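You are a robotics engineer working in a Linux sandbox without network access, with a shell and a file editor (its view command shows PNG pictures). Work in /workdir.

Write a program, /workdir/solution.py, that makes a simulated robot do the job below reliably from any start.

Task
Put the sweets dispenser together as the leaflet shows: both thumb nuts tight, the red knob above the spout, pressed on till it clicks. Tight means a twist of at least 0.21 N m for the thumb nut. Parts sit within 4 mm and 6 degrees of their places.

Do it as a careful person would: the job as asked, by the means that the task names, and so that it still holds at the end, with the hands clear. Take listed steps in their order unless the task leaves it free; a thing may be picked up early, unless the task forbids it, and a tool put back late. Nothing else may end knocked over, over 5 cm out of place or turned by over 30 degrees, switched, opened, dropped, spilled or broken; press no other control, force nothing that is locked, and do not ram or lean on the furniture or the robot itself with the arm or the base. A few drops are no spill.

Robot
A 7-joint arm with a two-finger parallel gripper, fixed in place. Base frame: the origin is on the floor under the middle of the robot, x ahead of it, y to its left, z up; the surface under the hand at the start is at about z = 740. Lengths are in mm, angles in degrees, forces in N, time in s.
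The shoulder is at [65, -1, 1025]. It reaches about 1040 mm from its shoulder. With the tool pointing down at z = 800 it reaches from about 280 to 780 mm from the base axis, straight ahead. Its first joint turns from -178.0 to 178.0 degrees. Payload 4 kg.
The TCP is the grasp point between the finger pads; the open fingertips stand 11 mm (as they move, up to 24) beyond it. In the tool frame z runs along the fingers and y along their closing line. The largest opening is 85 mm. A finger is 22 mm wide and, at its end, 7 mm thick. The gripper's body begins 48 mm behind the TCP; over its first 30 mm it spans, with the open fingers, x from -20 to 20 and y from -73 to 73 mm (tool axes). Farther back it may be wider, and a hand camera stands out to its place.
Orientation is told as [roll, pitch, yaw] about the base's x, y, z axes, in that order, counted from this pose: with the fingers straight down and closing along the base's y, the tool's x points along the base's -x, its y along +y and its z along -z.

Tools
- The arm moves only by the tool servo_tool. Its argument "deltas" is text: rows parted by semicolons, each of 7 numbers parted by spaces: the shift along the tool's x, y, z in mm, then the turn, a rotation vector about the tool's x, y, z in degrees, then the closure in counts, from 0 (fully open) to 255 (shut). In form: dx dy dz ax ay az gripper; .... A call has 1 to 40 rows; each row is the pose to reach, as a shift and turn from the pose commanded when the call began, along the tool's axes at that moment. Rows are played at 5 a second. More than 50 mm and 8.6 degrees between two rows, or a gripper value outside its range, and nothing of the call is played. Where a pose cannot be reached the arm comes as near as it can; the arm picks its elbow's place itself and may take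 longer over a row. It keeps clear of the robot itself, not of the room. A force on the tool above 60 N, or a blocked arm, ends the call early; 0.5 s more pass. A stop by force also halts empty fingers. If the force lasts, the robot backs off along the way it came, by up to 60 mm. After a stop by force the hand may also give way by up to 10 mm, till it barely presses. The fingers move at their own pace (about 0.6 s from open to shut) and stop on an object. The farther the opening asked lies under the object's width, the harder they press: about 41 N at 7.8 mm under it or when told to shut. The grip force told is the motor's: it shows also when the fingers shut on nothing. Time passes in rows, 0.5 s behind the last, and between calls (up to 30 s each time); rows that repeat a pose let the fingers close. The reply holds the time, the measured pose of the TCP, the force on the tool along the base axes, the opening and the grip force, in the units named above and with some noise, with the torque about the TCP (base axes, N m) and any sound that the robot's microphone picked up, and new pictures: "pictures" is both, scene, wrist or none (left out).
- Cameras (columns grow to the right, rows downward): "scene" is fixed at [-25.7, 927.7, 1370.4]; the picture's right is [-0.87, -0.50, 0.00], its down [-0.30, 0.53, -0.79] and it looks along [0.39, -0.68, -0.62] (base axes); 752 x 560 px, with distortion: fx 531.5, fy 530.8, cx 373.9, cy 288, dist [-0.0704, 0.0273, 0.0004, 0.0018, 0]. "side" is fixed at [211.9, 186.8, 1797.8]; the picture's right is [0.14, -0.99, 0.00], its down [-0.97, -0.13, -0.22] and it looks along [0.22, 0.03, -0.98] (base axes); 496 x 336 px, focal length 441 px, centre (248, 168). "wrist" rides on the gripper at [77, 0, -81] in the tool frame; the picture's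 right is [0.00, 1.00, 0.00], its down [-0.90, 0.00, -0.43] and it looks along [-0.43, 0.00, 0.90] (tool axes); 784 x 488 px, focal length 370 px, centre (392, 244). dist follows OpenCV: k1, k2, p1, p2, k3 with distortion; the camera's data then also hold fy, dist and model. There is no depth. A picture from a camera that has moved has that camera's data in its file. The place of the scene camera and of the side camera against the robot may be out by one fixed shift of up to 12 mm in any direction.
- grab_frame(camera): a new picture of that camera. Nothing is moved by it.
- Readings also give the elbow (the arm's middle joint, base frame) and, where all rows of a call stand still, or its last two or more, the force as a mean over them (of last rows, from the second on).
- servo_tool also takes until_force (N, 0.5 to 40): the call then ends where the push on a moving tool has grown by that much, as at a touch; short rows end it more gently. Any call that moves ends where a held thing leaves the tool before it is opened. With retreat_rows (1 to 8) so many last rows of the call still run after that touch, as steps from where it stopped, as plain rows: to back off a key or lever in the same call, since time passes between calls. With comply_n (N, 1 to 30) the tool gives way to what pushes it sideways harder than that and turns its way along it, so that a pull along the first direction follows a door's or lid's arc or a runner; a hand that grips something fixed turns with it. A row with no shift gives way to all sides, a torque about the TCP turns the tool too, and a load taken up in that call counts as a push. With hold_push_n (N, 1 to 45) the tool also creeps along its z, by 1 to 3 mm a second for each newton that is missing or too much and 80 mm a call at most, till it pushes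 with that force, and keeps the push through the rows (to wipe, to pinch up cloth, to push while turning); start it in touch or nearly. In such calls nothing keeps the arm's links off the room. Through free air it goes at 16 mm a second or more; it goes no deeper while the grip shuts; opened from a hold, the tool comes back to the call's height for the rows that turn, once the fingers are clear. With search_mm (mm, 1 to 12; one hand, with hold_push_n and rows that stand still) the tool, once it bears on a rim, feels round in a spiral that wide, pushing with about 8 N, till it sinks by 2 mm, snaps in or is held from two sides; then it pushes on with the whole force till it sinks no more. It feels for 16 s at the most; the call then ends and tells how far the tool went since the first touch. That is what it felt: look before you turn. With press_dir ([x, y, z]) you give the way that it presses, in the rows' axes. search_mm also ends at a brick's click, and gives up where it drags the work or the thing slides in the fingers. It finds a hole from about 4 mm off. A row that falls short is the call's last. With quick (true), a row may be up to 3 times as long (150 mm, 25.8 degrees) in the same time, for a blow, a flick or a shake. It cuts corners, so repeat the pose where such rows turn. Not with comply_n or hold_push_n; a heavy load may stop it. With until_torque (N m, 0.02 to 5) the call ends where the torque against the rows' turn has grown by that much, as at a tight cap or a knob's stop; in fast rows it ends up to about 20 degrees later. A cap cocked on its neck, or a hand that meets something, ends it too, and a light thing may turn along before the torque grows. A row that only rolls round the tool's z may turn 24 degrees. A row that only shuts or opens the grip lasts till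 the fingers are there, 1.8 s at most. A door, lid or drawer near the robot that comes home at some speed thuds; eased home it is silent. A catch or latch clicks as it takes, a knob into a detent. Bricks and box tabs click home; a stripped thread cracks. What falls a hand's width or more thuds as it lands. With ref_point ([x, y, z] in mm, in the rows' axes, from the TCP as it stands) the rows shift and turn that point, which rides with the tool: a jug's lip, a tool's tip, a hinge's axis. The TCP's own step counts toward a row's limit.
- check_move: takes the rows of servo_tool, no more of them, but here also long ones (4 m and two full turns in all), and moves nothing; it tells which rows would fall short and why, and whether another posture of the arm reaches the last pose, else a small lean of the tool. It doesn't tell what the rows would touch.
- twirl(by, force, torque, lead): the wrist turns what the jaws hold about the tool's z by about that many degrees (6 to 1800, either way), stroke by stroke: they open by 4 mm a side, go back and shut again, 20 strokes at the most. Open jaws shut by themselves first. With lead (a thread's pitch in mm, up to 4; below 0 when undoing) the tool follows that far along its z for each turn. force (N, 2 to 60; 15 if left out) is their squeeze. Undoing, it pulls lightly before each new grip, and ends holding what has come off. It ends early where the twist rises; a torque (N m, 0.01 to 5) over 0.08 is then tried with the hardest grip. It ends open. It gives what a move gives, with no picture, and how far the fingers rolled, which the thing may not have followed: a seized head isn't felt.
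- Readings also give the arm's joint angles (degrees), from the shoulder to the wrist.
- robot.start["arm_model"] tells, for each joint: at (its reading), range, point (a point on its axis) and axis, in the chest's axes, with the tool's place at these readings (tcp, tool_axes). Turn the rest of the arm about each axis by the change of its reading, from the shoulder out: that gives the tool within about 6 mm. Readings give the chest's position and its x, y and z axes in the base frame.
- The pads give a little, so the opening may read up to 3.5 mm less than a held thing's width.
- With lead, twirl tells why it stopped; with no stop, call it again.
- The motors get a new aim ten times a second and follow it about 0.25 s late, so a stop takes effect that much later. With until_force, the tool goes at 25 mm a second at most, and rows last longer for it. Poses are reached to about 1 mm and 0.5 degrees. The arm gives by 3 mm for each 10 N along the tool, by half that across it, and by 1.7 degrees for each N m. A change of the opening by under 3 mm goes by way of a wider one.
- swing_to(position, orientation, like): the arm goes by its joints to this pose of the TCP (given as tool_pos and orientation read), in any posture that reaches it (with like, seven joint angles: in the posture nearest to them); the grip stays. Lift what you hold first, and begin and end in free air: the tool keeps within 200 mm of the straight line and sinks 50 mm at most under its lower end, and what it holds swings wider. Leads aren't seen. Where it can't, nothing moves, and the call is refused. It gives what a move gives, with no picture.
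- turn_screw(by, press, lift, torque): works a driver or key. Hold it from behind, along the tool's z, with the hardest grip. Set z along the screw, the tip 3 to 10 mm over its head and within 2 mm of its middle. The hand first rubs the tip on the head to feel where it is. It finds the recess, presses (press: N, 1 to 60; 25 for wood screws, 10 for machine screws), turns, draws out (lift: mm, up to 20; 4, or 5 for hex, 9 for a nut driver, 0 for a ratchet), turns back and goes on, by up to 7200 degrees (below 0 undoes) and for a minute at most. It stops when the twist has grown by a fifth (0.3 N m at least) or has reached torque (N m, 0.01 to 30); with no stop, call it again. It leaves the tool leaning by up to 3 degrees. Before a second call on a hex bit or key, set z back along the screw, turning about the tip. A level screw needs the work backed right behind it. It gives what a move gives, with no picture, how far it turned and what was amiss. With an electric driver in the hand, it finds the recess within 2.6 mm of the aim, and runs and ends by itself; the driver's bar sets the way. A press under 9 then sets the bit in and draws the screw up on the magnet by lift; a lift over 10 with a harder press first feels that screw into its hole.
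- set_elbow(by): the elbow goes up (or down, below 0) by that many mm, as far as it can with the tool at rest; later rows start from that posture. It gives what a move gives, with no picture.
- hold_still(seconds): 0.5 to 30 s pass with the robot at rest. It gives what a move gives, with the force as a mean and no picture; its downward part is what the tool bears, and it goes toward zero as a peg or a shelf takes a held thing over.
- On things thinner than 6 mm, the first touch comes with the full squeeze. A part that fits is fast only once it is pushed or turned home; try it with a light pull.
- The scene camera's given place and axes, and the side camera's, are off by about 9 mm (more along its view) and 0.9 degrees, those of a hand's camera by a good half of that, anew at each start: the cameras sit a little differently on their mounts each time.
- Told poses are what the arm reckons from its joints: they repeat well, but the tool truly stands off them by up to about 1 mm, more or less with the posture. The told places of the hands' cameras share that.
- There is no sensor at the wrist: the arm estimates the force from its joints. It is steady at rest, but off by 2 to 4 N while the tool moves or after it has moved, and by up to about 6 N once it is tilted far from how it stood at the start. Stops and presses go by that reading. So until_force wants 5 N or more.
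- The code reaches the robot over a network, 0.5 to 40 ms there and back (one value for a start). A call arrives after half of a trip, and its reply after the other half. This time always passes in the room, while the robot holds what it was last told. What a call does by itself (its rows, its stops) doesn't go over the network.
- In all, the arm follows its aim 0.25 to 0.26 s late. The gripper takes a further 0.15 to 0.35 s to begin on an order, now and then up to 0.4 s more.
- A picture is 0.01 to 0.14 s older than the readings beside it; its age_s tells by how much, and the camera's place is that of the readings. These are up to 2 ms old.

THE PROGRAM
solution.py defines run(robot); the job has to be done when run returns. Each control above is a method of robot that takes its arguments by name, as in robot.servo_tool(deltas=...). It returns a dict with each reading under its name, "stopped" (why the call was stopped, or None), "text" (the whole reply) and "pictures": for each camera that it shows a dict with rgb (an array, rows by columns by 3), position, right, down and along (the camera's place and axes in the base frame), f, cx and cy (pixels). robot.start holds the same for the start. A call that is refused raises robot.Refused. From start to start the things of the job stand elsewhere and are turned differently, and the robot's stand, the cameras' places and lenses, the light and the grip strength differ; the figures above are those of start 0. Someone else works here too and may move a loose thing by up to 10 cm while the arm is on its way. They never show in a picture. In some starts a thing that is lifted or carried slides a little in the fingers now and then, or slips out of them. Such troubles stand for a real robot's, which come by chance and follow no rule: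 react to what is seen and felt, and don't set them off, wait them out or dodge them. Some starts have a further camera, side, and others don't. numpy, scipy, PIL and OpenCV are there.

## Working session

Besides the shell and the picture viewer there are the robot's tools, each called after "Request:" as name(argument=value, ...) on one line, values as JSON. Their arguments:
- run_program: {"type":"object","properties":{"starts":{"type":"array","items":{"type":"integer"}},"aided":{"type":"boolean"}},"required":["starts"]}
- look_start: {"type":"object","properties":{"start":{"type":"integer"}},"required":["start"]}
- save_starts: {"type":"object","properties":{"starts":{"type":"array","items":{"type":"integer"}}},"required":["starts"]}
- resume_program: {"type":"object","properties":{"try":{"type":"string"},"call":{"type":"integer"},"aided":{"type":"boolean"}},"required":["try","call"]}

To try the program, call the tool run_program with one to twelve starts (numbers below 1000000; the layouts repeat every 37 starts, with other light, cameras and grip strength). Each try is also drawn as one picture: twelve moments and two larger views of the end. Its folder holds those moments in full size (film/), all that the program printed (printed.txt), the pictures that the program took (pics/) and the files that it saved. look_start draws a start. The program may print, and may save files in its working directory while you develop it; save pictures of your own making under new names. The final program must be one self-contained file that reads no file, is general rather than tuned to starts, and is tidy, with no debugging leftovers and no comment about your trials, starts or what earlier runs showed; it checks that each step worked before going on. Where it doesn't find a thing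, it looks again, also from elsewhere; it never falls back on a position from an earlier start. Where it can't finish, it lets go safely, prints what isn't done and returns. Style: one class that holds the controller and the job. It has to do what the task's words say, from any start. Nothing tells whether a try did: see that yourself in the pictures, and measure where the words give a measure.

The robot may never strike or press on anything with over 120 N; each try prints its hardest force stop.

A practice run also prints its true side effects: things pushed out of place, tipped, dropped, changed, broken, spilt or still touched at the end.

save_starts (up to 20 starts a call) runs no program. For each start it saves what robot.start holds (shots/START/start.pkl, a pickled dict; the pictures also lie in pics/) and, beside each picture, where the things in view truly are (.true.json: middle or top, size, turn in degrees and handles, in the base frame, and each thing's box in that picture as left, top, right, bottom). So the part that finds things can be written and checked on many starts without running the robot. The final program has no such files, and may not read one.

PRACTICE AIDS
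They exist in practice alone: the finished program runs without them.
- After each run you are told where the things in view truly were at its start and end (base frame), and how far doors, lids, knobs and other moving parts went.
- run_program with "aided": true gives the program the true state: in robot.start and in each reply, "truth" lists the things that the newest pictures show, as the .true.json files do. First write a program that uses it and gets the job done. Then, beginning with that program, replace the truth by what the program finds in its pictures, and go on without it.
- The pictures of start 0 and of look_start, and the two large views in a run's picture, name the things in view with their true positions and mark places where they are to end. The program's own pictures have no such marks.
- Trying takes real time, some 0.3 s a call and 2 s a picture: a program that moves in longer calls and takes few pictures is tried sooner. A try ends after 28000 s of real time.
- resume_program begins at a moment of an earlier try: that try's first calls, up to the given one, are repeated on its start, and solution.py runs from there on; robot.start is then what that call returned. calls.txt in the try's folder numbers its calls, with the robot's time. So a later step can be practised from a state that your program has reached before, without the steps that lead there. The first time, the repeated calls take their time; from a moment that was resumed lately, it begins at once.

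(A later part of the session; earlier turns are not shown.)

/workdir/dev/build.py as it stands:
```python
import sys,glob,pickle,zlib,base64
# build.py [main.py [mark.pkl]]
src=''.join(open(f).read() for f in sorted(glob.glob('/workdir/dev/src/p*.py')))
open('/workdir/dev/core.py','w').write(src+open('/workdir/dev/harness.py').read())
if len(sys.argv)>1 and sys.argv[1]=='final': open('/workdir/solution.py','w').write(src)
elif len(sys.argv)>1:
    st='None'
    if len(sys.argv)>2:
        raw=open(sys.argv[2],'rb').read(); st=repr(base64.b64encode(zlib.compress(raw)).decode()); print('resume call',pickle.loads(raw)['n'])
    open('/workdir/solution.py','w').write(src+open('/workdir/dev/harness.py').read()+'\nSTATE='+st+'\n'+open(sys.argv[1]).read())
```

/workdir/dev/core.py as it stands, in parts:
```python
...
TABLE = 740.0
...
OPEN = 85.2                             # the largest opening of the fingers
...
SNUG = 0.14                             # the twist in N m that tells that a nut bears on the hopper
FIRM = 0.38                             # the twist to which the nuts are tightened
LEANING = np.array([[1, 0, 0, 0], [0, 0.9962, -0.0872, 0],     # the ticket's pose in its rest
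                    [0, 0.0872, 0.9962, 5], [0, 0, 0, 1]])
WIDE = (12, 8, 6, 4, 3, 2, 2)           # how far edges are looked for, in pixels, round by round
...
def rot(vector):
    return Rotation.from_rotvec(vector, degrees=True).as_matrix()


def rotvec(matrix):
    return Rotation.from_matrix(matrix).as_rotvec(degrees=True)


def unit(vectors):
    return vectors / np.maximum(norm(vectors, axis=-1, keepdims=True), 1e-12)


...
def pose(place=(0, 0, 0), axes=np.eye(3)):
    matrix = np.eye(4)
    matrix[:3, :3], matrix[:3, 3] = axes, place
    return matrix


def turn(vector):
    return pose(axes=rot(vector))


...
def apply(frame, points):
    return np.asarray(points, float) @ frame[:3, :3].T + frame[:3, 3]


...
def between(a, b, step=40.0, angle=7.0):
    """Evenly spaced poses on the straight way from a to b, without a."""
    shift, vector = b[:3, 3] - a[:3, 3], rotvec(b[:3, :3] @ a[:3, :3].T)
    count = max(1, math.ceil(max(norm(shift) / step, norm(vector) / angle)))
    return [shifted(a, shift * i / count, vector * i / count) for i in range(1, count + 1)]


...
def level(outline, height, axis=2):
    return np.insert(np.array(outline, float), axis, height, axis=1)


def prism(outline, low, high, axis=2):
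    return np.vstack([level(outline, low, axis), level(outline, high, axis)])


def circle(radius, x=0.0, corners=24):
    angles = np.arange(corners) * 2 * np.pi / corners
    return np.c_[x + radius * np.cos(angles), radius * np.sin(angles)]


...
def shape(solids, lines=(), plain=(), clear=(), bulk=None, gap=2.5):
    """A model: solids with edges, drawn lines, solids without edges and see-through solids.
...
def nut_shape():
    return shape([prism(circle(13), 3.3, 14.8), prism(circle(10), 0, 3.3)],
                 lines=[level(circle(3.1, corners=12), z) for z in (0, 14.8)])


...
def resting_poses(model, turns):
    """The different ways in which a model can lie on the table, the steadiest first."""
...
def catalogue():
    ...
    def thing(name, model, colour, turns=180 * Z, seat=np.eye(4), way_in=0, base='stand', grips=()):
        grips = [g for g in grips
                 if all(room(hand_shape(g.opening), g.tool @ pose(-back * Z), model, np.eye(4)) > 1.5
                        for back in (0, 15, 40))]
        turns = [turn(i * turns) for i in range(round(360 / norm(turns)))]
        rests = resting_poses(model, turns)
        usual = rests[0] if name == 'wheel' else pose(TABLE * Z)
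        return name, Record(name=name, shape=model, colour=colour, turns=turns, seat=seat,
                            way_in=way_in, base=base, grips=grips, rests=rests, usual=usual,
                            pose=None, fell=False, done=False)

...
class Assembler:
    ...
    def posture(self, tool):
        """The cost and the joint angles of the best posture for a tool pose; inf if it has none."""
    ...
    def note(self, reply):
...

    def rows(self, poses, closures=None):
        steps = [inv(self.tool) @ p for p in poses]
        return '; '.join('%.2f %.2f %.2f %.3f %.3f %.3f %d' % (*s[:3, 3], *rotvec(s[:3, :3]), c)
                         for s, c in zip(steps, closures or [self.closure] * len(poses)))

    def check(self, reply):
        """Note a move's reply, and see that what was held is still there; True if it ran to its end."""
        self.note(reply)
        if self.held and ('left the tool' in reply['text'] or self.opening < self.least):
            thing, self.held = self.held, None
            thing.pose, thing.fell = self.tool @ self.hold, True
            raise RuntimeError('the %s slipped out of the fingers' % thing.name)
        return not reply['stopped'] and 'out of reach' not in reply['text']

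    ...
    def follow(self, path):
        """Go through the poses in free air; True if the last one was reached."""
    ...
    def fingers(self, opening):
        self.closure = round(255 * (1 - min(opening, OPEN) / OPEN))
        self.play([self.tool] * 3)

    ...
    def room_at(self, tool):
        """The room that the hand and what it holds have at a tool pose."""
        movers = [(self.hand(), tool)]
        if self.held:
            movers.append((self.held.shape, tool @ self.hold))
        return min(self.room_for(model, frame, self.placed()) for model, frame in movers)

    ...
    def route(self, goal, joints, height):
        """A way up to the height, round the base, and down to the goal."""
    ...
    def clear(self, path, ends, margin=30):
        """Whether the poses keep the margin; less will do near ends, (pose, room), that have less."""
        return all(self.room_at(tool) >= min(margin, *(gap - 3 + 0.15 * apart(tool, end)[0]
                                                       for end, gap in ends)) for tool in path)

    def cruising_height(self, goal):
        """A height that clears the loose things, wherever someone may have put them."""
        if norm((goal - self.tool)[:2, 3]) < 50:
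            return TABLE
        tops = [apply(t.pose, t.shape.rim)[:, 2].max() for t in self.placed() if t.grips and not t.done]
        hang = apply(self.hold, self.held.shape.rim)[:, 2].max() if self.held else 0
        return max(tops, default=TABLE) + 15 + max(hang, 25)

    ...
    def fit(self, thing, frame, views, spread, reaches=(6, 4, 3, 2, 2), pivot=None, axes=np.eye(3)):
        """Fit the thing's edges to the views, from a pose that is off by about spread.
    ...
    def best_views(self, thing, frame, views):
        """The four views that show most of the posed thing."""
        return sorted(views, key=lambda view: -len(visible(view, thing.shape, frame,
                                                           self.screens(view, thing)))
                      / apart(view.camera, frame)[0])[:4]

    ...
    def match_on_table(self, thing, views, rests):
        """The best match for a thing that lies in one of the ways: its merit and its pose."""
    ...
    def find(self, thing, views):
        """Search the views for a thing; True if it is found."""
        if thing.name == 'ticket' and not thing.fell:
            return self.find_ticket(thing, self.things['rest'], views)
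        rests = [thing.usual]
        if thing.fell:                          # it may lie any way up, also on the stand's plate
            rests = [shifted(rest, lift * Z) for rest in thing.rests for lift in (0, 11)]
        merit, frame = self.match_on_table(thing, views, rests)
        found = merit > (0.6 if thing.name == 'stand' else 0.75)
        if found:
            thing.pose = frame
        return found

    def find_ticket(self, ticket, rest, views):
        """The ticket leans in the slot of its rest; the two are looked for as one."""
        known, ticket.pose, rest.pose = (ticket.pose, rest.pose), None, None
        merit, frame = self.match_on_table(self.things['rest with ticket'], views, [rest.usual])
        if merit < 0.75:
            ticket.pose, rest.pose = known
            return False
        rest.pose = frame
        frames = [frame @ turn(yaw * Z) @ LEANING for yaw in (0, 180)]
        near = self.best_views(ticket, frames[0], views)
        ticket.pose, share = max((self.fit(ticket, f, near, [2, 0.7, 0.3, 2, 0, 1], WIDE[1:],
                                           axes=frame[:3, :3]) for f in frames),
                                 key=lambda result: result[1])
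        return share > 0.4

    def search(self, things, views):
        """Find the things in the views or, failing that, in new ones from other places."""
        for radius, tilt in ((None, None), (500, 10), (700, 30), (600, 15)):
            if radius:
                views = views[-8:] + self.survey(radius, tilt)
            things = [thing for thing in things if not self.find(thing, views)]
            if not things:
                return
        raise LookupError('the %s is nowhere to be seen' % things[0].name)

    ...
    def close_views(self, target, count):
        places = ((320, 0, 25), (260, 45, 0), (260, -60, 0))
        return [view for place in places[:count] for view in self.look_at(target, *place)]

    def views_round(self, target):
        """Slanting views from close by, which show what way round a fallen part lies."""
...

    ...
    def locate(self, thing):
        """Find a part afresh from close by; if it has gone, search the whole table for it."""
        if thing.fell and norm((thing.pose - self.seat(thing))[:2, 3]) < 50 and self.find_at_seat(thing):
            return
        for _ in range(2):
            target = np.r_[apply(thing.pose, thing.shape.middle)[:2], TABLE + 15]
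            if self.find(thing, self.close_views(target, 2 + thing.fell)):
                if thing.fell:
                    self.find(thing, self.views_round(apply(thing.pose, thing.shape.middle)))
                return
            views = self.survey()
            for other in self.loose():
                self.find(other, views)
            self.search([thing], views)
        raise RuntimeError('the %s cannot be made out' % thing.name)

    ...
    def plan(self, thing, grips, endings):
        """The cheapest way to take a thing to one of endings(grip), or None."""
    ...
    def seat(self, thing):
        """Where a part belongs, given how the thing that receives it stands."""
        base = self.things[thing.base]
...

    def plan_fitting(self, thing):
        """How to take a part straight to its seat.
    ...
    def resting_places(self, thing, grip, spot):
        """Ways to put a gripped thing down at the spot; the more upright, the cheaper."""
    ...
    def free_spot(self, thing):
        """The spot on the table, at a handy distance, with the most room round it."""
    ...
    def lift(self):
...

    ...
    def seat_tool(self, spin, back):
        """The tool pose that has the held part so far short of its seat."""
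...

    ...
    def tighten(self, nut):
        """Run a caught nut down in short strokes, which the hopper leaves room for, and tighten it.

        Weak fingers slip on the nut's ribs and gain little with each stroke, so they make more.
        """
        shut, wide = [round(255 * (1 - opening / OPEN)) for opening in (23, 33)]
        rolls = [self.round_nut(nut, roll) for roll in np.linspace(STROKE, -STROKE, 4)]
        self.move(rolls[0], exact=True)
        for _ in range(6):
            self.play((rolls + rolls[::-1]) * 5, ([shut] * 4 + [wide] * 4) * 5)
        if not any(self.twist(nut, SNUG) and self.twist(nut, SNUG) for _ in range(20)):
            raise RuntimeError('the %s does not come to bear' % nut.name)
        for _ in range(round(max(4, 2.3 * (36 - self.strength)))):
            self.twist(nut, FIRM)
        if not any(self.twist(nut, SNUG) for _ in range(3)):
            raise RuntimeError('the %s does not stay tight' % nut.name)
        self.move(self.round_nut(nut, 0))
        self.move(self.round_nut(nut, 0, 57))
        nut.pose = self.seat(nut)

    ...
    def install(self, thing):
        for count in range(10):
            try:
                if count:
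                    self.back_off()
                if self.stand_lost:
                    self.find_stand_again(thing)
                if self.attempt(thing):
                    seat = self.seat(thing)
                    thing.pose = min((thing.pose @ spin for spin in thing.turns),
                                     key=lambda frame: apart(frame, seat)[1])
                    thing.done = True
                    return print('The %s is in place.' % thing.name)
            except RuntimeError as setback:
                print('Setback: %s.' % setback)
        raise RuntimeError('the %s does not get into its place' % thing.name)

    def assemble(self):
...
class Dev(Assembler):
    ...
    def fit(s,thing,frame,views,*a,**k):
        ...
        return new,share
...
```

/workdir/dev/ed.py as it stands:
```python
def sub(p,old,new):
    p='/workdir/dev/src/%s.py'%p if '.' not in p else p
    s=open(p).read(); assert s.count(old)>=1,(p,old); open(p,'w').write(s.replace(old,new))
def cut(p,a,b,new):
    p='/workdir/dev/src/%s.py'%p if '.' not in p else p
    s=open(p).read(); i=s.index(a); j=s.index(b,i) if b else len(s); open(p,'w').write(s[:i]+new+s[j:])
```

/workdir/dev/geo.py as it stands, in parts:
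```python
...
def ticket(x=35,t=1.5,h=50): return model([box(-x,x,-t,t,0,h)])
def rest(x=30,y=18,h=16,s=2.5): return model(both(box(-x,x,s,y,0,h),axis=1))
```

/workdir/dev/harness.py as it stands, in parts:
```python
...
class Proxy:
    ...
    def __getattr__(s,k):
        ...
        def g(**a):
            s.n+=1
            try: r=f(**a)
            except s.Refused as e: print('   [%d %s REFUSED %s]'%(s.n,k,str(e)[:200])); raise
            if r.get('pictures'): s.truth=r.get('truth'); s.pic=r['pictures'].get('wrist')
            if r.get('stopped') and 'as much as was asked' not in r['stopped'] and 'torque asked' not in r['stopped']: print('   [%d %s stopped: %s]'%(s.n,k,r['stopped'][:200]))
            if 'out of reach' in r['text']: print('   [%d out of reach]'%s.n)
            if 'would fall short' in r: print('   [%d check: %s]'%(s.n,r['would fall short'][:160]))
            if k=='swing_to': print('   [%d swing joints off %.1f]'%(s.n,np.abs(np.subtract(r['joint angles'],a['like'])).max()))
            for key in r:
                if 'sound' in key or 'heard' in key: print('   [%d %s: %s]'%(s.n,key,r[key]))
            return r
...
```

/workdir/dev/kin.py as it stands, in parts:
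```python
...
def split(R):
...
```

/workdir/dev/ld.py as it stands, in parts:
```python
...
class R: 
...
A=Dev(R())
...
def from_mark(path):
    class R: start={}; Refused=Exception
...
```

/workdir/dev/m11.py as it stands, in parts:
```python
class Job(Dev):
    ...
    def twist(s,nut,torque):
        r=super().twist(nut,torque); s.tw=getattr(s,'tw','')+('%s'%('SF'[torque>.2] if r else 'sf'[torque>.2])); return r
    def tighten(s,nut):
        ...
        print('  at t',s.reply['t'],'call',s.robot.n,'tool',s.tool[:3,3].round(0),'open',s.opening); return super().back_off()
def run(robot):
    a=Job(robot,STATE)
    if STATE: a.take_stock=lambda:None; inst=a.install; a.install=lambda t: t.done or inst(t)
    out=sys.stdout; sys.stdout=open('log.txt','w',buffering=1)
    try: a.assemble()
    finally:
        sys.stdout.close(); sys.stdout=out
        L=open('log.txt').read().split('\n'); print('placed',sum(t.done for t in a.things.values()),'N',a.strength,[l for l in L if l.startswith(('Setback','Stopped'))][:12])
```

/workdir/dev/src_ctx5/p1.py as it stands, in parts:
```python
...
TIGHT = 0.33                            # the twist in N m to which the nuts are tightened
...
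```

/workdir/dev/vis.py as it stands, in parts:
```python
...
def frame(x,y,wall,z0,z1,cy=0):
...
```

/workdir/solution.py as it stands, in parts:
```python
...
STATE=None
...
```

```bash
cd /workdir/dev && grep -l "ticket slipped" ../runs/04*/log.txt | xargs -I{} sh -c 'grep -A14 "ticket slipped" {} | cut -c1-170'; python3 - <<'E'
from ed import *
sub('p1',"""                 lines=[level(circle(3.1, corners=12), z) for z in (0, 14.8)])""",
"""                 lines=[level(circle(3.1, corners=12), z) for z in (0, 14.8)],
                 bulk=[prism(circle(13), 0, 14.8)])""")
sub('p4b',"""            if self.find(thing, self.close_views(target, 2 + thing.fell)):
                if thing.fell:
                    self.find(thing, self.views_round(apply(thing.pose, thing.shape.middle)))
                return
""","""            views = self.close_views(target, 2 + thing.fell)
            if self.find(thing, views):
                if thing.fell:
                    self.find(thing, views + self.views_round(apply(thing.pose, thing.shape.middle)))
                return
""")
cut('p3',"    def rows(self","    def check(self",'''    def rows(self, poses, closures=None):
        """The text of the rows that go through the poses; their turn may run on past 180."""
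        lines, turned = [], np.zeros(3)
        for tool, closure in zip(poses, closures or [self.closure] * len(poses)):
            step = inv(self.tool) @ tool
            vector = rotvec(step[:3, :3])
            turned = min(vector, vector - 360 * unit(vector), key=lambda v: norm(v - turned))
            lines.append('%.2f %.2f %.2f %.3f %.3f %.3f %d' % (*step[:3, 3], *turned, closure))
        return '; '.join(lines)

''')
sub('p6',"if not any(self.twist(nut, SNUG) for _ in range(3)):","if not any(self.twist(nut, min(TIGHT, 0.008 * self.strength)) for _ in range(4)):")
sub('p1',"""FIRM = 0.38 ""","""TIGHT = 0.24                            # the twist that proves it tight, if the fingers can give it
FIRM = 0.38 """)
sub('p6',"for count in range(10):","for count in range(15):")
sub('harness.py',"print('   [%d swing joints off %.1f]'%(s.n,np.abs(np.subtract(r['joint angles'],a['like'])).max()))","print('   [%d swing]'%s.n,*([np.round(a['like']),np.subtract(r['joint angles'],a['like']).round(0)] if np.abs(np.subtract(r['joint angles'],a['like'])).max()>4 else []))")
sub('m11.py',"('%s'%('SF'[torque>.2] if r else 'sf'[torque>.2]))","('STF' if r else 'stf')[(torque!=SNUG)+(torque==FIRM)]")
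open('m13.py','w').write(open('m11.py').read().replace("def run(robot):\n    a=Job(robot,STATE)",'''class Drop(Job):
    """Practice only: lets each part go once on its way, and skips the tightening."""
    armed=None
    def bring(s,thing,spin):
        s.dropped=getattr(s,'dropped',set())
        if thing.name in s.dropped or thing.name not in DROP: return super().bring(thing,spin)
        s.dropped.add(thing.name); rnd=np.random.default_rng(int(s.reply['t']*10))
        s.lift(); goal=s.seat_tool(spin,thing.way_in+30); j=s.posture(goal)[1]; ends=[(t,s.room_at(t)) for t in (s.tool,goal)]
        path=next(p for p in (s.route(goal,j,z) for z in np.arange(s.cruising_height(goal),1300,25)) if s.clear(p,ends))
        path=[p for a,b in zip([s.tool,*path],path) for p in between(a,b)]
        k=int(rnd.random()**1.5*.75*len(path)); 
        if thing.name=='knob': k=min(k,6)
        if k>8: s.follow(path[:k-8])
        part=[s.tool]*2+path[max(0,k-8):k+1]; op=round(255*(1-min(OPEN,s.opening+12)/OPEN))
        s.note(s.robot.servo_tool(deltas=s.rows(part,[s.closure]*(len(part)-3)+[op]*3)))
        print('  DROP',thing.name,k,len(path),s.tool[:3,3].round(0)); s.robot.hold_still(seconds=2); s.fingers(0)
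        print('  NOT DROPPED'); raise RuntimeError('still held')
    def tighten(s,nut):
        s.strength=99; return super().tighten(nut)
    def twist(s,nut,torque): return True
DROP='dish,housing,wheel,hopper,left nut,right nut,knob,baffle,lid,ticket'.split(',')
def run(robot):
    a=Drop(robot,STATE)''').replace("[:12])","[:0], [t.name for t in a.things.values() if t.grips and not t.done][:1])").replace("a.assemble()","a.assemble()"))
E
python3 build.py m13.py && cat > t19.py <<'E'
from ld import *
for t in A.things.values():
    if t.grips: print(t.name,len(t.grips),[(r[2,:3].round(2).tolist(),round(r[2,3]-TABLE,1)) for r in t.rests])
E
python3 t19.py | sed 's/np.float64//g'
```

```text
Setback: the ticket slipped out of the fingers.
  at t 1480.6 call 686 tool [544. 254. 826.] open 0.0
== mark ticket688 call 688 t 1483.2 cpu 71
  find ticket v[173, 174, 175] 0.71 at [507. 522. 764.] up [0.04 0.   1.  ] yaw -226 err [-40. 268.  -6.] tyaw -37.0 tilt 10
  find ticket v[176, 177, 178] 1.09 at [538. 255. 776.] up [ 1. -0.  0.] yaw -222 err [-9.  1.  6.] tyaw -37.0 tilt 10
  find ticket v[176, 177, 178] 1.09 at [538. 255. 776.] up [ 1. -0.  0.] yaw -222 err [-9.  1.  6.] tyaw -37.0 tilt 10
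  find ticket v[179, 180, 181] 0.90 at [546. 252. 767.] up [ 0.01  0.   -1.  ] yaw -210 err [-1. -2. -3.] tyaw -37.0 tilt 10
  find ticket v[183, 184, 185] 1.26 at [282. 329. 786.] up [ 1.    0.01 -0.  ] yaw -18 err [-265.   75.   16.] tyaw -37.0 tilt 10
  plan ticket 104 (grip 0 w3, 45, 45) cpu 3
  v186 place_again ticket 0.11 d [ 0.7 -1.9  0. ] [ 0.   0.  -1.7]
Setback: the ticket is not where it was.
  at t 1592.4 call 735 tool [186. 360. 873.] open 26.1
== mark ticket737 call 737 t 1595.1 cpu 128
  TRUTH moved ticket [547.0, 254.0, 770.0] -37.0 10 275
  find ticket v[187, 188, 189] 1.00 at [547. 249. 768.] up [-0.01 -0.08 -1.  ] yaw -217 err [-0. -5. -2.] tyaw -37.0 tilt 10
dish 160 [([0.0, -0.0, -1.0], (21.2)), ([0.0, 0.0, 1.0], (0.0)), ([-0.0, 1.0, 0.0], (25.5)), ([1.0, -0.0, -0.0], (45.0))]
housing 192 [([0.0, 0.0, -1.0], (53.0)), ([1.0, 0.0, 0.0], (29.0)), ([-0.0, 1.0, -0.0], (29.0)), ([0.0, 0.0, 1.0], (0.0))]
wheel 182 [([1.0, 0.0, 0.0], (19.0)), ([0.87, -0.0, 0.5], (21.0)), ([-0.0, -1.0, 0.0], (33.0)), ([-0.0, 1.0, -0.0], (50.2))]
hopper 76 [([0.0, 0.0, 1.0], (0.0)), ([0.0, 1.0, -0.0], (29.0)), ([0.89, -0.0, -0.45], (100.4)), ([0.0, -0.0, -1.0], (114.6))]
left nut 144 [([0.0, 0.0, -1.0], (14.8)), ([-0.0, -0.0, 1.0], (0.0)), ([0.99, 0.13, 0.0], (12.9))]
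right nut 144 [([0.0, 0.0, -1.0], (14.8)), ([-0.0, -0.0, 1.0], (0.0)), ([0.99, 0.13, 0.0], (12.9))]
knob 144 [([-0.0, -0.0, 1.0], (-0.2)), ([0.0, 0.0, -1.0], (23.4)), ([0.99, 0.13, 0.0], (16.3))]
baffle 324 [([-0.0, -0.0, 1.0], (0.0)), ([0.17, 0.95, -0.26], (27.4)), ([0.17, -0.95, -0.26], (27.4)), ([0.0, 1.0, 0.0], (24.5)), ([0.77, -0.0, -0.63], (42.9)), ([-0.0, 0.0, -1.0], (59.7))]
lid 122 [([-0.0, -0.0, 1.0], (0.0)), ([-0.0, -0.0, -1.0], (27.9)), ([-0.0, 0.57, -0.82], (27.0))]
ticket 144 [([-0.0, 1.0, -0.0], (1.5)), ([0.0, 0.0, 1.0], (0.0)), ([0.0, 0.0, -1.0], (50.0)), ([1.0, 0.0, 0.0], (35.0))]
```

```bash
cd /workdir/dev && python3 - <<'E'
from ed import *
sub('p4b',"""        if thing.name == 'ticket' and not thing.fell:
            return self.find_ticket(thing, self.things['rest'], views)
        rests = [thing.usual]
""","""        if thing.name == 'ticket':
            found = self.find_in_rest(thing, self.things['rest'], views)
            if found or not thing.fell:
                return found
        rests = [thing.usual]
""")
cut('p4b',"    def find_ticket(","    def search(",'''    def find_in_rest(self, ticket, rest, views):
        """The ticket leans in the slot of its rest; the two are looked for as one."""
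        known, ticket.pose, rest.pose = (ticket.pose, rest.pose), None, None
        merit, rest.pose = self.match_on_table(self.things['rest with ticket'], views, [rest.usual])
        if merit > 0.75:
            frames = [rest.pose @ turn(yaw * Z) @ LEANING for yaw in (0, 180)]
            near = self.best_views(ticket, frames[0], views)
            spread = np.multiply([2, 0.7, 0.3, 2, 0, 1], 1 + 2 * ticket.fell)
            ticket.pose, share = max((self.fit(ticket, f, near, spread, WIDE, axes=rest.pose[:3, :3])
                                      for f in frames), key=lambda result: result[1])
            if share > 0.4 + 0.15 * ticket.fell:
                return True
        ticket.pose, rest.pose = known
        return False

''')
sub('p1b',"""        rests = resting_poses(model, turns)
""","""        rests = resting_poses(model, turns)[:1 if name == 'ticket' else None]
""")
E
cd .. && python3 dev/build.py dev/m13.py
```

```text
(no output)
```

Request:
run_program(starts=[1,2,5,6,11,17], aided=true)

```text
start 1: the program ran to its end; ended at 2749 s after 977 calls; force stops 0; side effects: none; picture: runs/048_start1/film.png
truly, at the start (base frame, mm): catch dish middle [486.0, 216.0, 751.0], turned 81.0 degrees; wheel housing middle [162.0, 377.0, 766.0], turned -90.0 degrees; paddle wheel middle [126.0, 639.0, 759.0], turned -17.0 degrees; sweets hopper middle [259.0, 700.0, 797.0], turned -61.0 degrees; hopper baffle middle [780.0, 237.0, 770.0], turned 179.0 degrees; hopper lid middle [279.0, 237.0, 754.0], turned -42.0 degrees; sweets ticket middle [681.0, 143.0, 770.0], turned -47.0 degrees; thumb nut middle [61.0, 680.0, 747.0], turned 44.0 degrees; thumb nut middle [656.0, 36.0, 747.0], turned -111.0 degrees; dispenser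 knob middle [522.0, 83.0, 752.0], turned 144.0 degrees; dispenser stand middle [358.0, 386.0, 808.0], turned -45.0 degrees; leaflet middle [598.0, 522.0, 873.0], turned -27.0 degrees; ticket rest middle [682.0, 145.0, 748.0], turned -47.0 degrees
truly, at the end (base frame, mm): catch dish middle [320.0, 348.0, 761.0], turned 136.0 degrees; wheel housing middle [285.0, 413.0, 786.0], turned -62.0 degrees; paddle wheel middle [126.0, 639.0, 759.0], turned -17.0 degrees; sweets hopper middle [259.0, 700.0, 797.0], turned -61.0 degrees; hopper baffle middle [780.0, 237.0, 770.0], turned 179.0 degrees; hopper lid middle [279.0, 237.0, 754.0], turned -42.0 degrees; sweets ticket middle [681.0, 143.0, 770.0], turned -47.0 degrees; thumb nut middle [61.0, 680.0, 747.0], turned 44.0 degrees; thumb nut middle [656.0, 36.0, 747.0], turned -111.0 degrees; dispenser knob middle [522.0, 83.0, 752.0], turned 144.0 degrees
placed 1 N 31.5 [] ['housing']

start 2: the program ran to its end; ended at 2756 s after 917 calls; force stops 0; side effects: none; picture: runs/048_start2/film.png
truly, at the start (base frame, mm): catch dish middle [560.0, 15.0, 751.0], turned -42.0 degrees; wheel housing middle [223.0, 388.0, 766.0], turned 163.0 degrees; paddle wheel middle [67.0, 662.0, 759.0], turned -16.0 degrees; sweets hopper middle [200.0, 732.0, 797.0], turned 162.0 degrees; hopper baffle middle [688.0, 218.0, 770.0], turned -142.0 degrees; hopper lid middle [612.0, 327.0, 754.0], turned 151.0 degrees; sweets ticket middle [594.0, 138.0, 770.0], turned -51.0 degrees; thumb nut middle [133.0, 563.0, 747.0], turned -78.0 degrees; thumb nut middle [520.0, 380.0, 747.0], turned -119.0 degrees; dispenser knob middle [479.0, 155.0, 752.0], turned -103.0 degrees; dispenser stand middle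 [358.0, 457.0, 808.0], turned -45.0 degrees; ticket rest middle [595.0, 140.0, 748.0], turned -51.0 degrees
truly, at the end (base frame, mm): catch dish middle [320.0, 419.0, 761.0], turned -45.0 degrees; wheel housing middle [266.0, 416.0, 786.0], turned 145.0 degrees; paddle wheel middle [67.0, 662.0, 759.0], turned -16.0 degrees; sweets hopper middle [200.0, 732.0, 797.0], turned 162.0 degrees; hopper baffle middle [688.0, 218.0, 770.0], turned -142.0 degrees; hopper lid middle [612.0, 327.0, 754.0], turned 151.0 degrees; sweets ticket middle [594.0, 138.0, 770.0], turned -51.0 degrees; thumb nut middle [133.0, 563.0, 747.0], turned -78.0 degrees; thumb nut middle [520.0, 380.0, 747.0], turned -119.0 degrees; dispenser knob middle [479.0, 155.0, 752.0], turned -103.0 degrees
placed 1 N 30.7 [] ['housing']

start 5: the program ran to its end; ended at 2493 s after 1396 calls; force stops 0; side effects: none; picture: runs/048_start5/film.png
truly, at the start (base frame, mm): catch dish middle [225.0, 350.0, 751.0], turned 129.0 degrees; wheel housing middle [370.0, 211.0, 766.0], turned -173.0 degrees; paddle wheel middle [234.0, 540.0, 759.0], turned -24.0 degrees; sweets hopper middle [337.0, 745.0, 797.0], turned -6.0 degrees; hopper baffle middle [669.0, 334.0, 770.0], turned 58.0 degrees; hopper lid middle [571.0, 183.0, 754.0], turned -12.0 degrees; sweets ticket middle [701.0, 53.0, 770.0], turned -48.0 degrees; thumb nut middle [184.0, 450.0, 747.0], turned -6.0 degrees; thumb nut middle [714.0, 269.0, 747.0], turned 32.0 degrees; dispenser knob middle [587.0, 15.0, 752.0], turned -47.0 degrees; dispenser stand middle [429.0, 386.0, 808.0], turned -45.0 degrees
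truly, at the end (base frame, mm): catch dish middle [390.0, 348.0, 761.0], turned 136.0 degrees; wheel housing middle [460.0, 417.0, 836.0], turned 135.0 degrees; paddle wheel middle [454.0, 412.0, 840.0], turned 134.0 degrees; sweets hopper middle [458.0, 417.0, 921.0], turned -45.0 degrees; hopper baffle middle [458.0, 417.0, 938.0], turned 135.0 degrees; hopper lid middle [459.0, 418.0, 984.0], turned 135.0 degrees; sweets ticket middle [790.0, 187.0, 741.0], turned 48.0 degrees; thumb nut middle [391.0, 486.0, 877.0], turned 146.0 degrees; thumb nut middle [528.0, 349.0, 876.0], turned 76.0 degrees; dispenser knob middle [426.0, 385.0, 840.0], turned 134.0 degrees; ticket rest middle [701.0, 53.0, 748.0], turned -48.0 degrees
placed 9 N 36.3 [] ['ticket']

start 6: the program ran to its end; ended at 2134 s after 1179 calls; force stops 0; side effects: none; picture: runs/048_start6/film.png
truly, at the start (base frame, mm): catch dish middle [626.0, 54.0, 751.0], turned -14.0 degrees; wheel housing middle [473.0, 558.0, 766.0], turned -134.0 degrees; paddle wheel middle [182.0, 502.0, 759.0], turned -4.0 degrees; sweets hopper middle [266.0, 753.0, 797.0], turned -135.0 degrees; hopper baffle middle [813.0, 281.0, 770.0], turned -60.0 degrees; hopper lid middle [670.0, 354.0, 754.0], turned 130.0 degrees; sweets ticket middle [651.0, 173.0, 770.0], turned -14.0 degrees; thumb nut middle [316.0, 546.0, 747.0], turned 68.0 degrees; thumb nut middle [544.0, 134.0, 747.0], turned 153.0 degrees; dispenser knob middle [770.0, 139.0, 752.0], turned -9.0 degrees; dispenser stand middle [429.0, 387.0, 808.0], turned -45.0 degrees
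truly, at the end (base frame, mm): catch dish middle [390.0, 348.0, 761.0], turned -44.0 degrees; wheel housing middle [460.0, 418.0, 836.0], turned 135.0 degrees; paddle wheel middle [454.0, 412.0, 840.0], turned -45.0 degrees; sweets hopper middle [458.0, 418.0, 921.0], turned -45.0 degrees; hopper baffle middle [459.0, 417.0, 938.0], turned -44.0 degrees; hopper lid middle [458.0, 419.0, 984.0], turned -45.0 degrees; sweets ticket middle [603.0, 321.0, 741.0], turned 66.0 degrees; thumb nut middle [391.0, 486.0, 876.0], turned -20.0 degrees; thumb nut middle [529.0, 349.0, 876.0], turned -42.0 degrees; dispenser knob middle [427.0, 385.0, 840.0], turned 135.0 degrees; dispenser stand middle [429.0, 387.0, 808.0], turned -45.0 degrees; ticket rest middle [652.0, 175.0, 748.0], turned -14.0 degrees
placed 9 N 33.9 [] ['ticket']

start 11: the program ran to its end; ended at 868 s after 408 calls; force stops 0; side effects: none; picture: runs/048_start11/film.png
truly, at the start (base frame, mm): catch dish middle [647.0, 111.0, 751.0], turned -170.0 degrees; wheel housing middle [401.0, 264.0, 766.0], turned -29.0 degrees; paddle wheel middle [97.0, 601.0, 759.0], turned -51.0 degrees; sweets hopper middle [247.0, 752.0, 797.0], turned 149.0 degrees; hopper baffle middle [631.0, 390.0, 770.0], turned 4.0 degrees; hopper lid middle [521.0, 517.0, 754.0], turned -22.0 degrees; sweets ticket middle [512.0, 104.0, 770.0], turned -39.0 degrees; thumb nut middle [222.0, 543.0, 747.0], turned -167.0 degrees; thumb nut middle [142.0, 420.0, 747.0], turned -110.0 degrees; dispenser knob middle [750.0, 291.0, 752.0], turned -18.0 degrees; dispenser stand middle [358.0, 457.0, 808.0], turned -45.0 degrees
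truly, at the end (base frame, mm): catch dish middle [527.0, 299.0, 765.0], turned -109.0 degrees; wheel housing middle [401.0, 264.0, 766.0], turned -29.0 degrees; paddle wheel middle [97.0, 601.0, 759.0], turned -51.0 degrees; sweets hopper middle [247.0, 752.0, 797.0], turned 149.0 degrees; hopper baffle middle [631.0, 390.0, 770.0], turned 4.0 degrees; hopper lid middle [521.0, 517.0, 754.0], turned -22.0 degrees; sweets ticket middle [512.0, 104.0, 770.0], turned -39.0 degrees; thumb nut middle [222.0, 543.0, 747.0], turned -167.0 degrees; thumb nut middle [142.0, 420.0, 747.0], turned -110.0 degrees; dispenser knob middle [750.0, 291.0, 752.0], turned -18.0 degrees; dispenser stand middle [358.0, 457.0, 808.0], turned -45.0 degrees; ticket rest middle [513.0, 106.0, 748.0], turned -39.0 degrees
placed 0 N 24.7 [] ['dish']

start 17: the program ran to its end; ended at 1930 s after 714 calls; force stops 0; side effects: none; picture: runs/048_start17/film.png
truly, at the start (base frame, mm): catch dish middle [523.0, -335.0, 751.0], turned -46.0 degrees; wheel housing middle [365.0, -247.0, 766.0], turned 81.0 degrees; paddle wheel middle [447.0, 168.0, 759.0], turned -41.0 degrees; sweets hopper middle [601.0, 259.0, 797.0], turned -91.0 degrees; hopper baffle middle [471.0, -547.0, 770.0], turned -4.0 degrees; hopper lid middle [619.0, -61.0, 754.0], turned -95.0 degrees; sweets ticket middle [533.0, -441.0, 770.0], turned -86.0 degrees; thumb nut middle [675.0, 77.0, 747.0], turned -35.0 degrees; thumb nut middle [384.0, -383.0, 747.0], turned -70.0 degrees; dispenser knob middle [320.0, -444.0, 752.0], turned -117.0 degrees; ticket rest middle [535.0, -441.0, 748.0], turned -86.0 degrees; dispenser stand middle [476.0, -80.0, 808.0], turned -90.0 degrees
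truly, at the end (base frame, mm): catch dish middle [422.0, -79.0, 761.0], turned -90.0 degrees; wheel housing middle [440.0, -209.0, 774.0], turned 82.0 degrees; paddle wheel middle [447.0, 168.0, 759.0], turned -41.0 degrees; sweets hopper middle [601.0, 259.0, 797.0], turned -91.0 degrees; hopper baffle middle [471.0, -547.0, 770.0], turned -4.0 degrees; hopper lid middle [619.0, -61.0, 754.0], turned -95.0 degrees; sweets ticket middle [533.0, -441.0, 770.0], turned -86.0 degrees; thumb nut middle [675.0, 77.0, 747.0], turned -35.0 degrees; thumb nut middle [384.0, -383.0, 747.0], turned -70.0 degrees; dispenser knob middle [320.0, -444.0, 752.0], turned -117.0 degrees; ticket rest middle [535.0, -441.0, 748.0], turned -86.0 degrees
placed 1 N 20.7 [] ['housing']
```

```bash
cd /workdir; for s in 1 2 17; do echo "--- $s"; grep -v "follow_stand\|swing" runs/048_start$s/log.txt | sed -n '/DROP housing/,$p' | head -16 | cut -c1-170; done; echo --- 11;  grep -v "follow_stand\|swing" runs/048_start11/log.txt | sed -n '/DROP dish/,$p' | head -20 | cut -c1-170
```

```text
--- 1
  DROP housing 12 21 [293. 416. 963.]
Setback: the housing slipped out of the fingers.
  at t 897.2 call 395 tool [293. 416. 963.] open 0.0
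== mark housing397 call 397 t 900.0 cpu 350
  find housing v[97, 98, 99] 0.66 at [283. 413. 779.] up [ 1.   -0.03 -0.03] yaw 26 err [-2.  0. -7.] tyaw -62.0 tilt 24
  find hopper v[100, 101, 102] 1.35 at [259. 699. 797.] up [ 0. -0.  1.] yaw -240 err [ 0. -1.  0.] tyaw -61.0 tilt 0
  find lid v[100, 101, 102] 1.33 at [277. 237. 754.] up [-0.  0.  1.] yaw -221 err [-2. -0. -0.] tyaw -42.0 tilt 0
  find baffle v[100, 101, 102] 1.33 at [779. 235. 770.] up [ 0. -0.  1.] yaw -2 err [-1. -2. -0.] tyaw 179.0 tilt 0
  find wheel v[100, 101, 102] 1.20 at [126. 640. 759.] up [ 1.  0. -0.] yaw -16 err [ 0.  1. -0.] tyaw -17.0 tilt 90
  find knob v[100, 101, 102] 1.33 at [520.  82. 752.] up [ 0. -0.  1.] yaw -1 err [-2. -1. -0.] tyaw 144.0 tilt 0
  find left nut v[100, 101, 102] 1.35 at [ 61. 681. 747.] up [ 0. -0.  1.] yaw -0 err [-0.  1.  0.] tyaw 44.0 tilt 0
  find right nut v[100, 101, 102] 1.30 at [654.  35. 747.] up [-0.  0.  1.] yaw 0 err [-2. -1.  0.] tyaw -111.0 tilt 0
  find rest with ticket v[100, 101, 102] 1.31 at [681. 143. 748.] up [ 0. -0.  1.] yaw -47 err [ -0.   0. -22.] tyaw -47.0 tilt 5
  find housing v[100, 101, 102] 0.83 at [259. 698. 769.] up [ 1.   -0.04  0.04] yaw -239 err [-26. 285. -17.] tyaw -62.0 tilt 24
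  find housing v[100, 101, 102] 0.83 at [259. 698. 769.] up [ 1.   -0.04  0.04] yaw -239 err [-26. 285. -17.] tyaw -62.0 tilt 24
  TRUTH moved housing [285.0, 413.0, 786.0] -62.0 24 287
--- 2
  DROP housing 6 11 [312. 450. 913.]
Setback: the housing slipped out of the fingers.
  at t 262.8 call 154 tool [312. 450. 913.] open 0.0
== mark housing156 call 156 t 265.9 cpu 61
  TRUTH moved housing [266.0, 416.0, 786.0] 145.0 36 56
  find housing v[39, 40, 41] 0.58 at [270. 426. 781.] up [ 1.    0.01 -0.03] yaw -84 err [ 4. 10. -5.] tyaw 145.0 tilt 36
  find hopper v[42, 43, 44] 1.21 at [200. 731. 797.] up [-0. -0.  1.] yaw -198 err [ 0. -1.  0.] tyaw 162.0 tilt 0
  find lid v[42, 43, 44] 1.32 at [610. 326. 754.] up [0. 0. 1.] yaw -209 err [-2. -1. -0.] tyaw 151.0 tilt 0
  find baffle v[42, 43, 44] 1.34 at [687. 217. 770.] up [ 0. -0.  1.] yaw 38 err [-1. -1. -0.] tyaw -142.0 tilt 0
  find wheel v[42, 43, 44] 1.23 at [ 68. 662. 759.] up [ 1.  0. -0.] yaw -16 err [ 1.  0. -0.] tyaw -16.0 tilt 90
  find knob v[42, 43, 44] 1.31 at [477. 154. 752.] up [-0.  0.  1.] yaw 11 err [-2. -1. -0.] tyaw -103.0 tilt 0
  find left nut v[42, 43, 44] 1.24 at [133. 563. 747.] up [-0. -0.  1.] yaw 0 err [-0. -0.  0.] tyaw -78.0 tilt 0
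  find right nut v[42, 43, 44] 1.25 at [518. 378. 747.] up [-0. -0.  1.] yaw 11 err [-2. -2.  0.] tyaw -119.0 tilt 0
  find rest with ticket v[42, 43, 44] 1.22 at [594. 139. 748.] up [ 0. -0.  1.] yaw -50 err [-1. -1. -0.] tyaw -51.0 tilt 0
  find housing v[42, 43, 44] 0.75 at [274. 405. 780.] up [ 1.    0.04 -0.01] yaw -246 err [  8. -11.  -6.] tyaw 145.0 tilt 36
  find housing v[42, 43, 44] 0.75 at [274. 405. 780.] up [ 1.    0.04 -0.01] yaw -246 err [  8. -11.  -6.] tyaw 145.0 tilt 36
--- 17
  DROP housing 9 16 [ 470. -156.  963.]
Setback: the housing slipped out of the fingers.
  at t 251.8 call 156 tool [ 470. -156.  963.] open 0.0
== mark housing158 call 158 t 254.9 cpu 60
  TRUTH moved housing [440.0, -209.0, 774.0] 82.0 14 60
  find housing v[37, 38, 39] 0.82 at [ 442. -207.  777.] up [ 1.    0.04 -0.01] yaw -8 err [2. 2. 3.] tyaw 82.0 tilt 14
  find housing v[41, 42, 43] 0.57 at [ 442. -208.  778.] up [1.   0.01 0.  ] yaw -182 err [2. 1. 4.] tyaw 82.0 tilt 14
  plan housing None cpu 1
  plan housing 166 (grip 10 w58, 30, 59) cpu 2
  v044 place_again housing 0.15 d [-1.5  0.9 -0. ] [ 0.  -0.   1.4] err [0.9 2.6 3.3] yaw -88.1 tilt 14
Setback: the housing is not where it was.
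  at t 342.7 call 188 tool [ 373. -202.  878.] open 78.1
== mark housing190 call 190 t 345.5 cpu 105
  find housing v[45, 46, 47] 0.70 at [ 440. -215.  778.] up [ 1.   -0.01 -0.  ] yaw -98 err [-0. -6.  4.] tyaw 82.0 tilt 14
  find hopper v[49, 50, 51] 1.27 at [602. 257. 797.] up [-0. -0.  1.] yaw 89 err [ 1. -2.  0.] tyaw -91.0 tilt 0
  find lid v[49, 50, 51] 1.27 at [619. -63. 754.] up [-0. -0.  1.] yaw 85 err [ 0. -2. -0.] tyaw -95.0 tilt 0
--- 11
  DROP dish 15 28 [462. 333. 952.]
Setback: the dish slipped out of the fingers.
  at t 102.8 call 63 tool [462. 333. 951.] open 0.0
== mark dish65 call 65 t 105.4 cpu 29
  TRUTH moved dish [527.0, 299.0, 765.0] -109.0 90 50
  find dish v[17, 18, 19] 1.29 at [527. 299. 766.] up [ 0.01  1.   -0.02] yaw -150 err [ 0. -0.  1.] tyaw -109.0 tilt 90
  find dish v[21, 22, 23] 1.21 at [527. 299. 765.] up [ 0.    1.   -0.01] yaw -123 err [ 0. -0.  0.] tyaw -109.0 tilt 90
  plan dish None cpu 0
  plan dish None cpu 0
Setback: the dish cannot be gripped where it lies.
  at t 142.2 call 87 tool [469. 314. 890.] open 9.9
== mark dish89 call 89 t 160.0 cpu 54
  find dish v[24, 25, 26] 1.04 at [528. 299. 766.] up [ 0.01  1.   -0.01] yaw -159 err [ 1. -0.  1.] tyaw -109.0 tilt 90
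  find dish v[28, 29, 30] 1.11 at [528. 299. 766.] up [-0.    1.   -0.01] yaw -82 err [1. 0. 1.] tyaw -109.0 tilt 90
  plan dish None cpu 0
  plan dish None cpu 0
Setback: the dish cannot be gripped where it lies.
  at t 204.4 call 113 tool [470. 315. 890.] open 17.9
== mark dish115 call 115 t 221.6 cpu 79
  find dish v[31, 32, 33] 1.06 at [528. 299. 766.] up [ 0.    1.   -0.01] yaw -127 err [ 1. -0.  1.] tyaw -109.0 tilt 90
```

```bash
cd /workdir/dev && python3 - <<'E'
import cv2,numpy as np
f=['048_start1/v098','048_start2/v040','048_start17/v038','048_start11/v018']
ims=[cv2.imread('../runs/%s_over.jpg'%x)[94:444,142:642] for x in f]
cv2.imwrite('m.png',np.vstack([np.hstack(ims[:2]),np.hstack(ims[2:])]))
E
grep -h "DROP" ../runs/048_start[56]/log.txt | tr '\n' ';'; for s in 5 6; do echo; echo $s; grep "mark\|Setback" ../runs/048_start$s/log.txt | sed 's/== mark //; s/[0-9]* call.*//; s/Setback: the/!/' | tr '\n' ' ' | cut -c1-1500; done
```

```text
  DROP dish 7 13 [321. 341. 901.];  DROP housing 6 16 [407. 276. 912.];  DROP wheel 4 15 [253. 542. 976.];  DROP hopper 2 17 [275. 726. 970.];  DROP left nut 13 21 [308. 483. 901.];  DROP right nut 4 11 [652. 304. 872.];  DROP knob 6 39 [563.  51. 883.];  DROP baffle 12 20 [ 549.  377. 1073.];  DROP lid 1 46 [571. 184. 875.];  DROP ticket 18 59 [ 669.  151. 1080.];  DROP dish 2 24 [665.  57. 902.];  DROP housing 5 17 [472. 524. 914.];  DROP wheel 5 16 [227. 507. 977.];  DROP hopper 10 28 [ 340.  657. 1019.];  DROP left nut 0 18 [316. 545. 820.];  DROP right nut 5 12 [548. 217. 878.];  DROP knob 6 43 [ 758.  137. 1021.];  DROP baffle 11 21 [ 674.  359. 1078.];  DROP lid 0 60 [669. 353. 842.];  DROP ticket 27 49 [ 570.  309. 1080.];
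5
dish ! dish slipped out of the fingers. dish housing ! housing slipped out of the fingers. housing wheel ! wheel slipped out of the fingers. wheel hopper ! hopper slipped out of the fingers. hopper left nut ! left nut slipped out of the fingers. left nut ! left nut is not where it was. left nut left nut left nut right nut ! right nut slipped out of the fingers. right nut right nut knob ! knob slipped out of the fingers. knob baffle ! baffle slipped out of the fingers. baffle lid ! lid slipped out of the fingers. lid ticket ! ticket slipped out of the fingers. ticket ! ticket cannot be gripped where it lies. ticket ! ticket cannot be gripped where it lies. ticket ! ticket cannot be gripped where it lies. ticket ! ticket cannot be gripped where it lies. ticket ! ticket cannot be gripped where it lies. ticket ! ticket cannot be gripped where it lies. ticket ! ticket cannot be gripped where it lies. ticket ! ticket cannot be gripped where it lies. ticket ! ticket cannot be gripped where it lies. ticket ! ticket cannot be gripped where it lies. ticket ! ticket cannot be gripped where it lies. ticket ! ticket cannot be gripped where it lies. ticket ! ticket cannot be gripped where it lies. ticket ! ticket cannot be gripped where it lies. 

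6
dish ! dish is not where it was. dish ! dish slipped out of the fingers. dish housing ! housing slipped out of the fingers. housing wheel ! wheel slipped out of the fingers. wheel hopper ! hopper slipped out of the fingers. hopper left nut ! left nut slipped out of the fingers. left nut right nut ! right nut slipped out of the fingers. right nut knob ! knob slipped out of the fingers. knob baffle ! baffle slipped out of the fingers. baffle lid ! lid slipped out of the fingers. lid ticket ! ticket slipped out of the fingers. ticket ! ticket cannot be gripped where it lies. ticket ! ticket cannot be gripped where it lies. ticket ! ticket cannot be gripped where it lies. ticket ! ticket cannot be gripped where it lies. ticket ! ticket cannot be gripped where it lies. ticket ! ticket cannot be gripped where it lies. ticket ! ticket cannot be gripped where it lies. ticket ! ticket cannot be gripped where it lies. ticket ! ticket cannot be gripped where it lies. ticket ! ticket cannot be gripped where it lies. ticket ! ticket cannot be gripped where it lies. ticket ! ticket cannot be gripped where it lies. ticket ! ticket cannot be gripped where it lies. ticket ! ticket cannot be gripped where it lies. 
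```

View /workdir/dev/m.png

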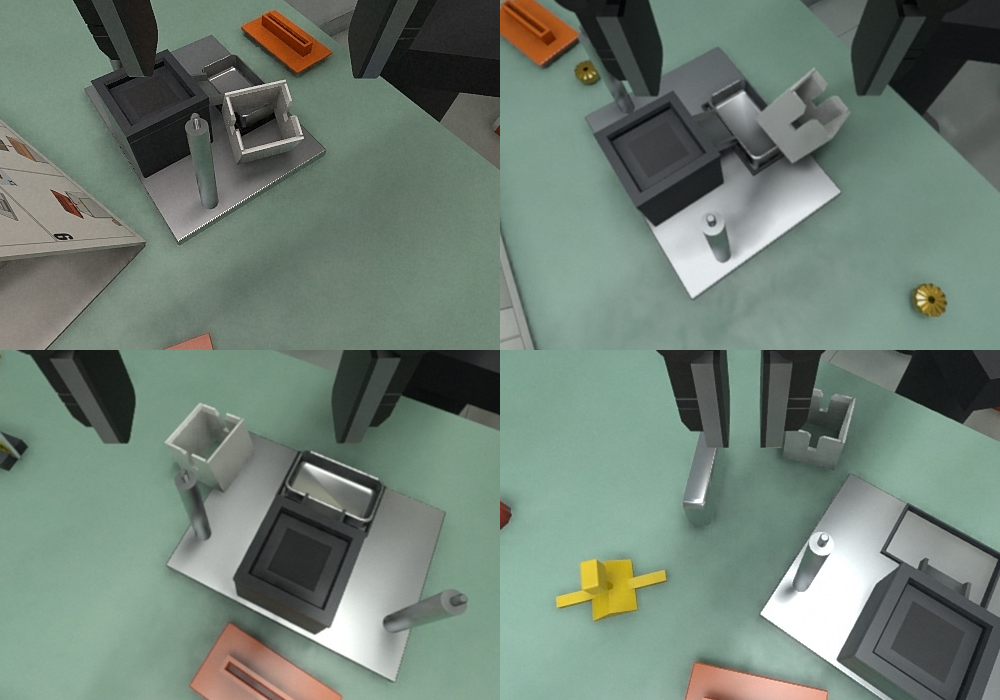

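```bash
cd /workdir/dev && cat > t20.py <<'E'
from ld import *
# offline: chains of regrasps from every resting pose
def settle(th,frame):
    m=th.shape; c=np.average([s.mean(0) for s in m.solids],0,[ConvexHull(s).volume for s in m.solids])
    V=m.rim[ConvexHull(m.rim).vertices]; R=frame[:3,:3].copy(); p=apply(frame,c)
    for i in range(400):
        W=(V-c)@R.T; w=np.exp(-(W[:,2]-W[:,2].min())/.15); low=(W*w[:,None]).sum(0)/w.sum()
        ax=np.cross(low*[1,1,0],Z)
        if norm(ax)>1e-6: R=rot(-unit(ax)*min(1,.1*norm(ax)))@R
    rest=max((r@s for r in th.rests for s in th.turns),key=lambda r:r[2,:3]@R[2])
    a=np.cross(R@rest[2,:3],Z); R=rot(unit(a)*math.degrees(math.asin(min(1,norm(a)))))@R
    return pose(np.r_[(p-R@c)[:2],rest[2,3]],R)
B=from_mark('/workdir/runs/047_start28/'+[f for f in os.listdir('/workdir/runs/047_start28') if f.startswith('mark_dish')][0])
B.chance=np.random.default_rng(1); rnd=np.random.default_rng(0)
for th in B.things.values():
    if not th.grips: continue
    if th.name in sys.argv[1:] or len(sys.argv)==1 and th.name!='right nut':
        home=th.pose
        for rest in th.rests:
            out=[]
            for yaw in (10,100,190,280):
                th.pose=pose(home[:3,3]*[1,1,0],rot((yaw+rnd.uniform(-30,30))*Z))@rest; n=0
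                while n<5:
                    p=B.plan_fitting(th)
                    if p: break
                    spot=B.free_spot(th); p=B.plan(th,th.grips,lambda g:B.resting_places(th,g,spot))
                    if p is None: n='X%d'%n; break
                    th.pose=settle(th,p.goal); n+=1
                out.append(str(n))
            print(th.name,rest[2,:3].round(2),' '.join(out),flush=True)
    th.pose=B.seat(th); th.done=True
E
export OMP_NUM_THREADS=1; (timeout 570 python3 t20.py dish housing wheel hopper ticket > o1.txt 2>&1 & timeout 570 python3 t20.py "left nut" knob baffle lid > o2.txt 2>&1; wait); cat o1.txt o2.txt
```

```text
dish [ 0. -0. -1.] 5 5 5 5
dish [0. 0. 1.] 0 0 0 0
dish [-0.  1.  0.] X0 X0 0 0
dish [ 1. -0. -0.] 1 5 0 1
housing [ 0.  0. -1.] 1 1 1 1
housing [1. 0. 0.] 1 1 1 1
housing [-0.  1. -0.] 0 0 0 0
housing [0. 0. 1.] 0 0 0 0
wheel [1. 0. 0.] 0 0 0 0
wheel [ 0.87 -0.    0.5 ] 0 0 0 0
wheel [-0. -1.  0.] 0 0 0 0
wheel [-0.  1. -0.] 1 1 1 1
hopper [0. 0. 1.] 0 0 0 0
hopper [ 0.  1. -0.] X0 X0 0 X0
hopper [ 0.89 -0.   -0.45] X1 X1 X0 X0
hopper [ 0. -0. -1.] X0 X0 X0 X0
ticket [-0.  1. -0.] X0 X0 X0 X0
left nut [ 0.  0. -1.] 5 5 5 5
left nut [-0. -0.  1.] 0 0 0 0
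left nut [0.99 0.13 0.  ] 5 5 5 5
knob [-0. -0.  1.] 0 0 0 0
knob [ 0.  0. -1.] 1 1 1 1
knob [0.99 0.13 0.  ] 1 0 0 0
baffle [-0. -0.  1.] 0 0 0 0
baffle [ 0.17  0.95 -0.26] X0 5 5 5
baffle [ 0.17 -0.95 -0.26] 5 1 X0 5
baffle [0. 1. 0.] 1 0 5 5
baffle [ 0.77 -0.   -0.63] 5 5 5 5
baffle [-0.  0. -1.] 5 5 5 5
lid [-0. -0.  1.] 0 X0 0 0
lid [-0. -0. -1.] X2 X2 5 X2
lid [-0.    0.57 -0.82] X0 X0 X0 X0
```

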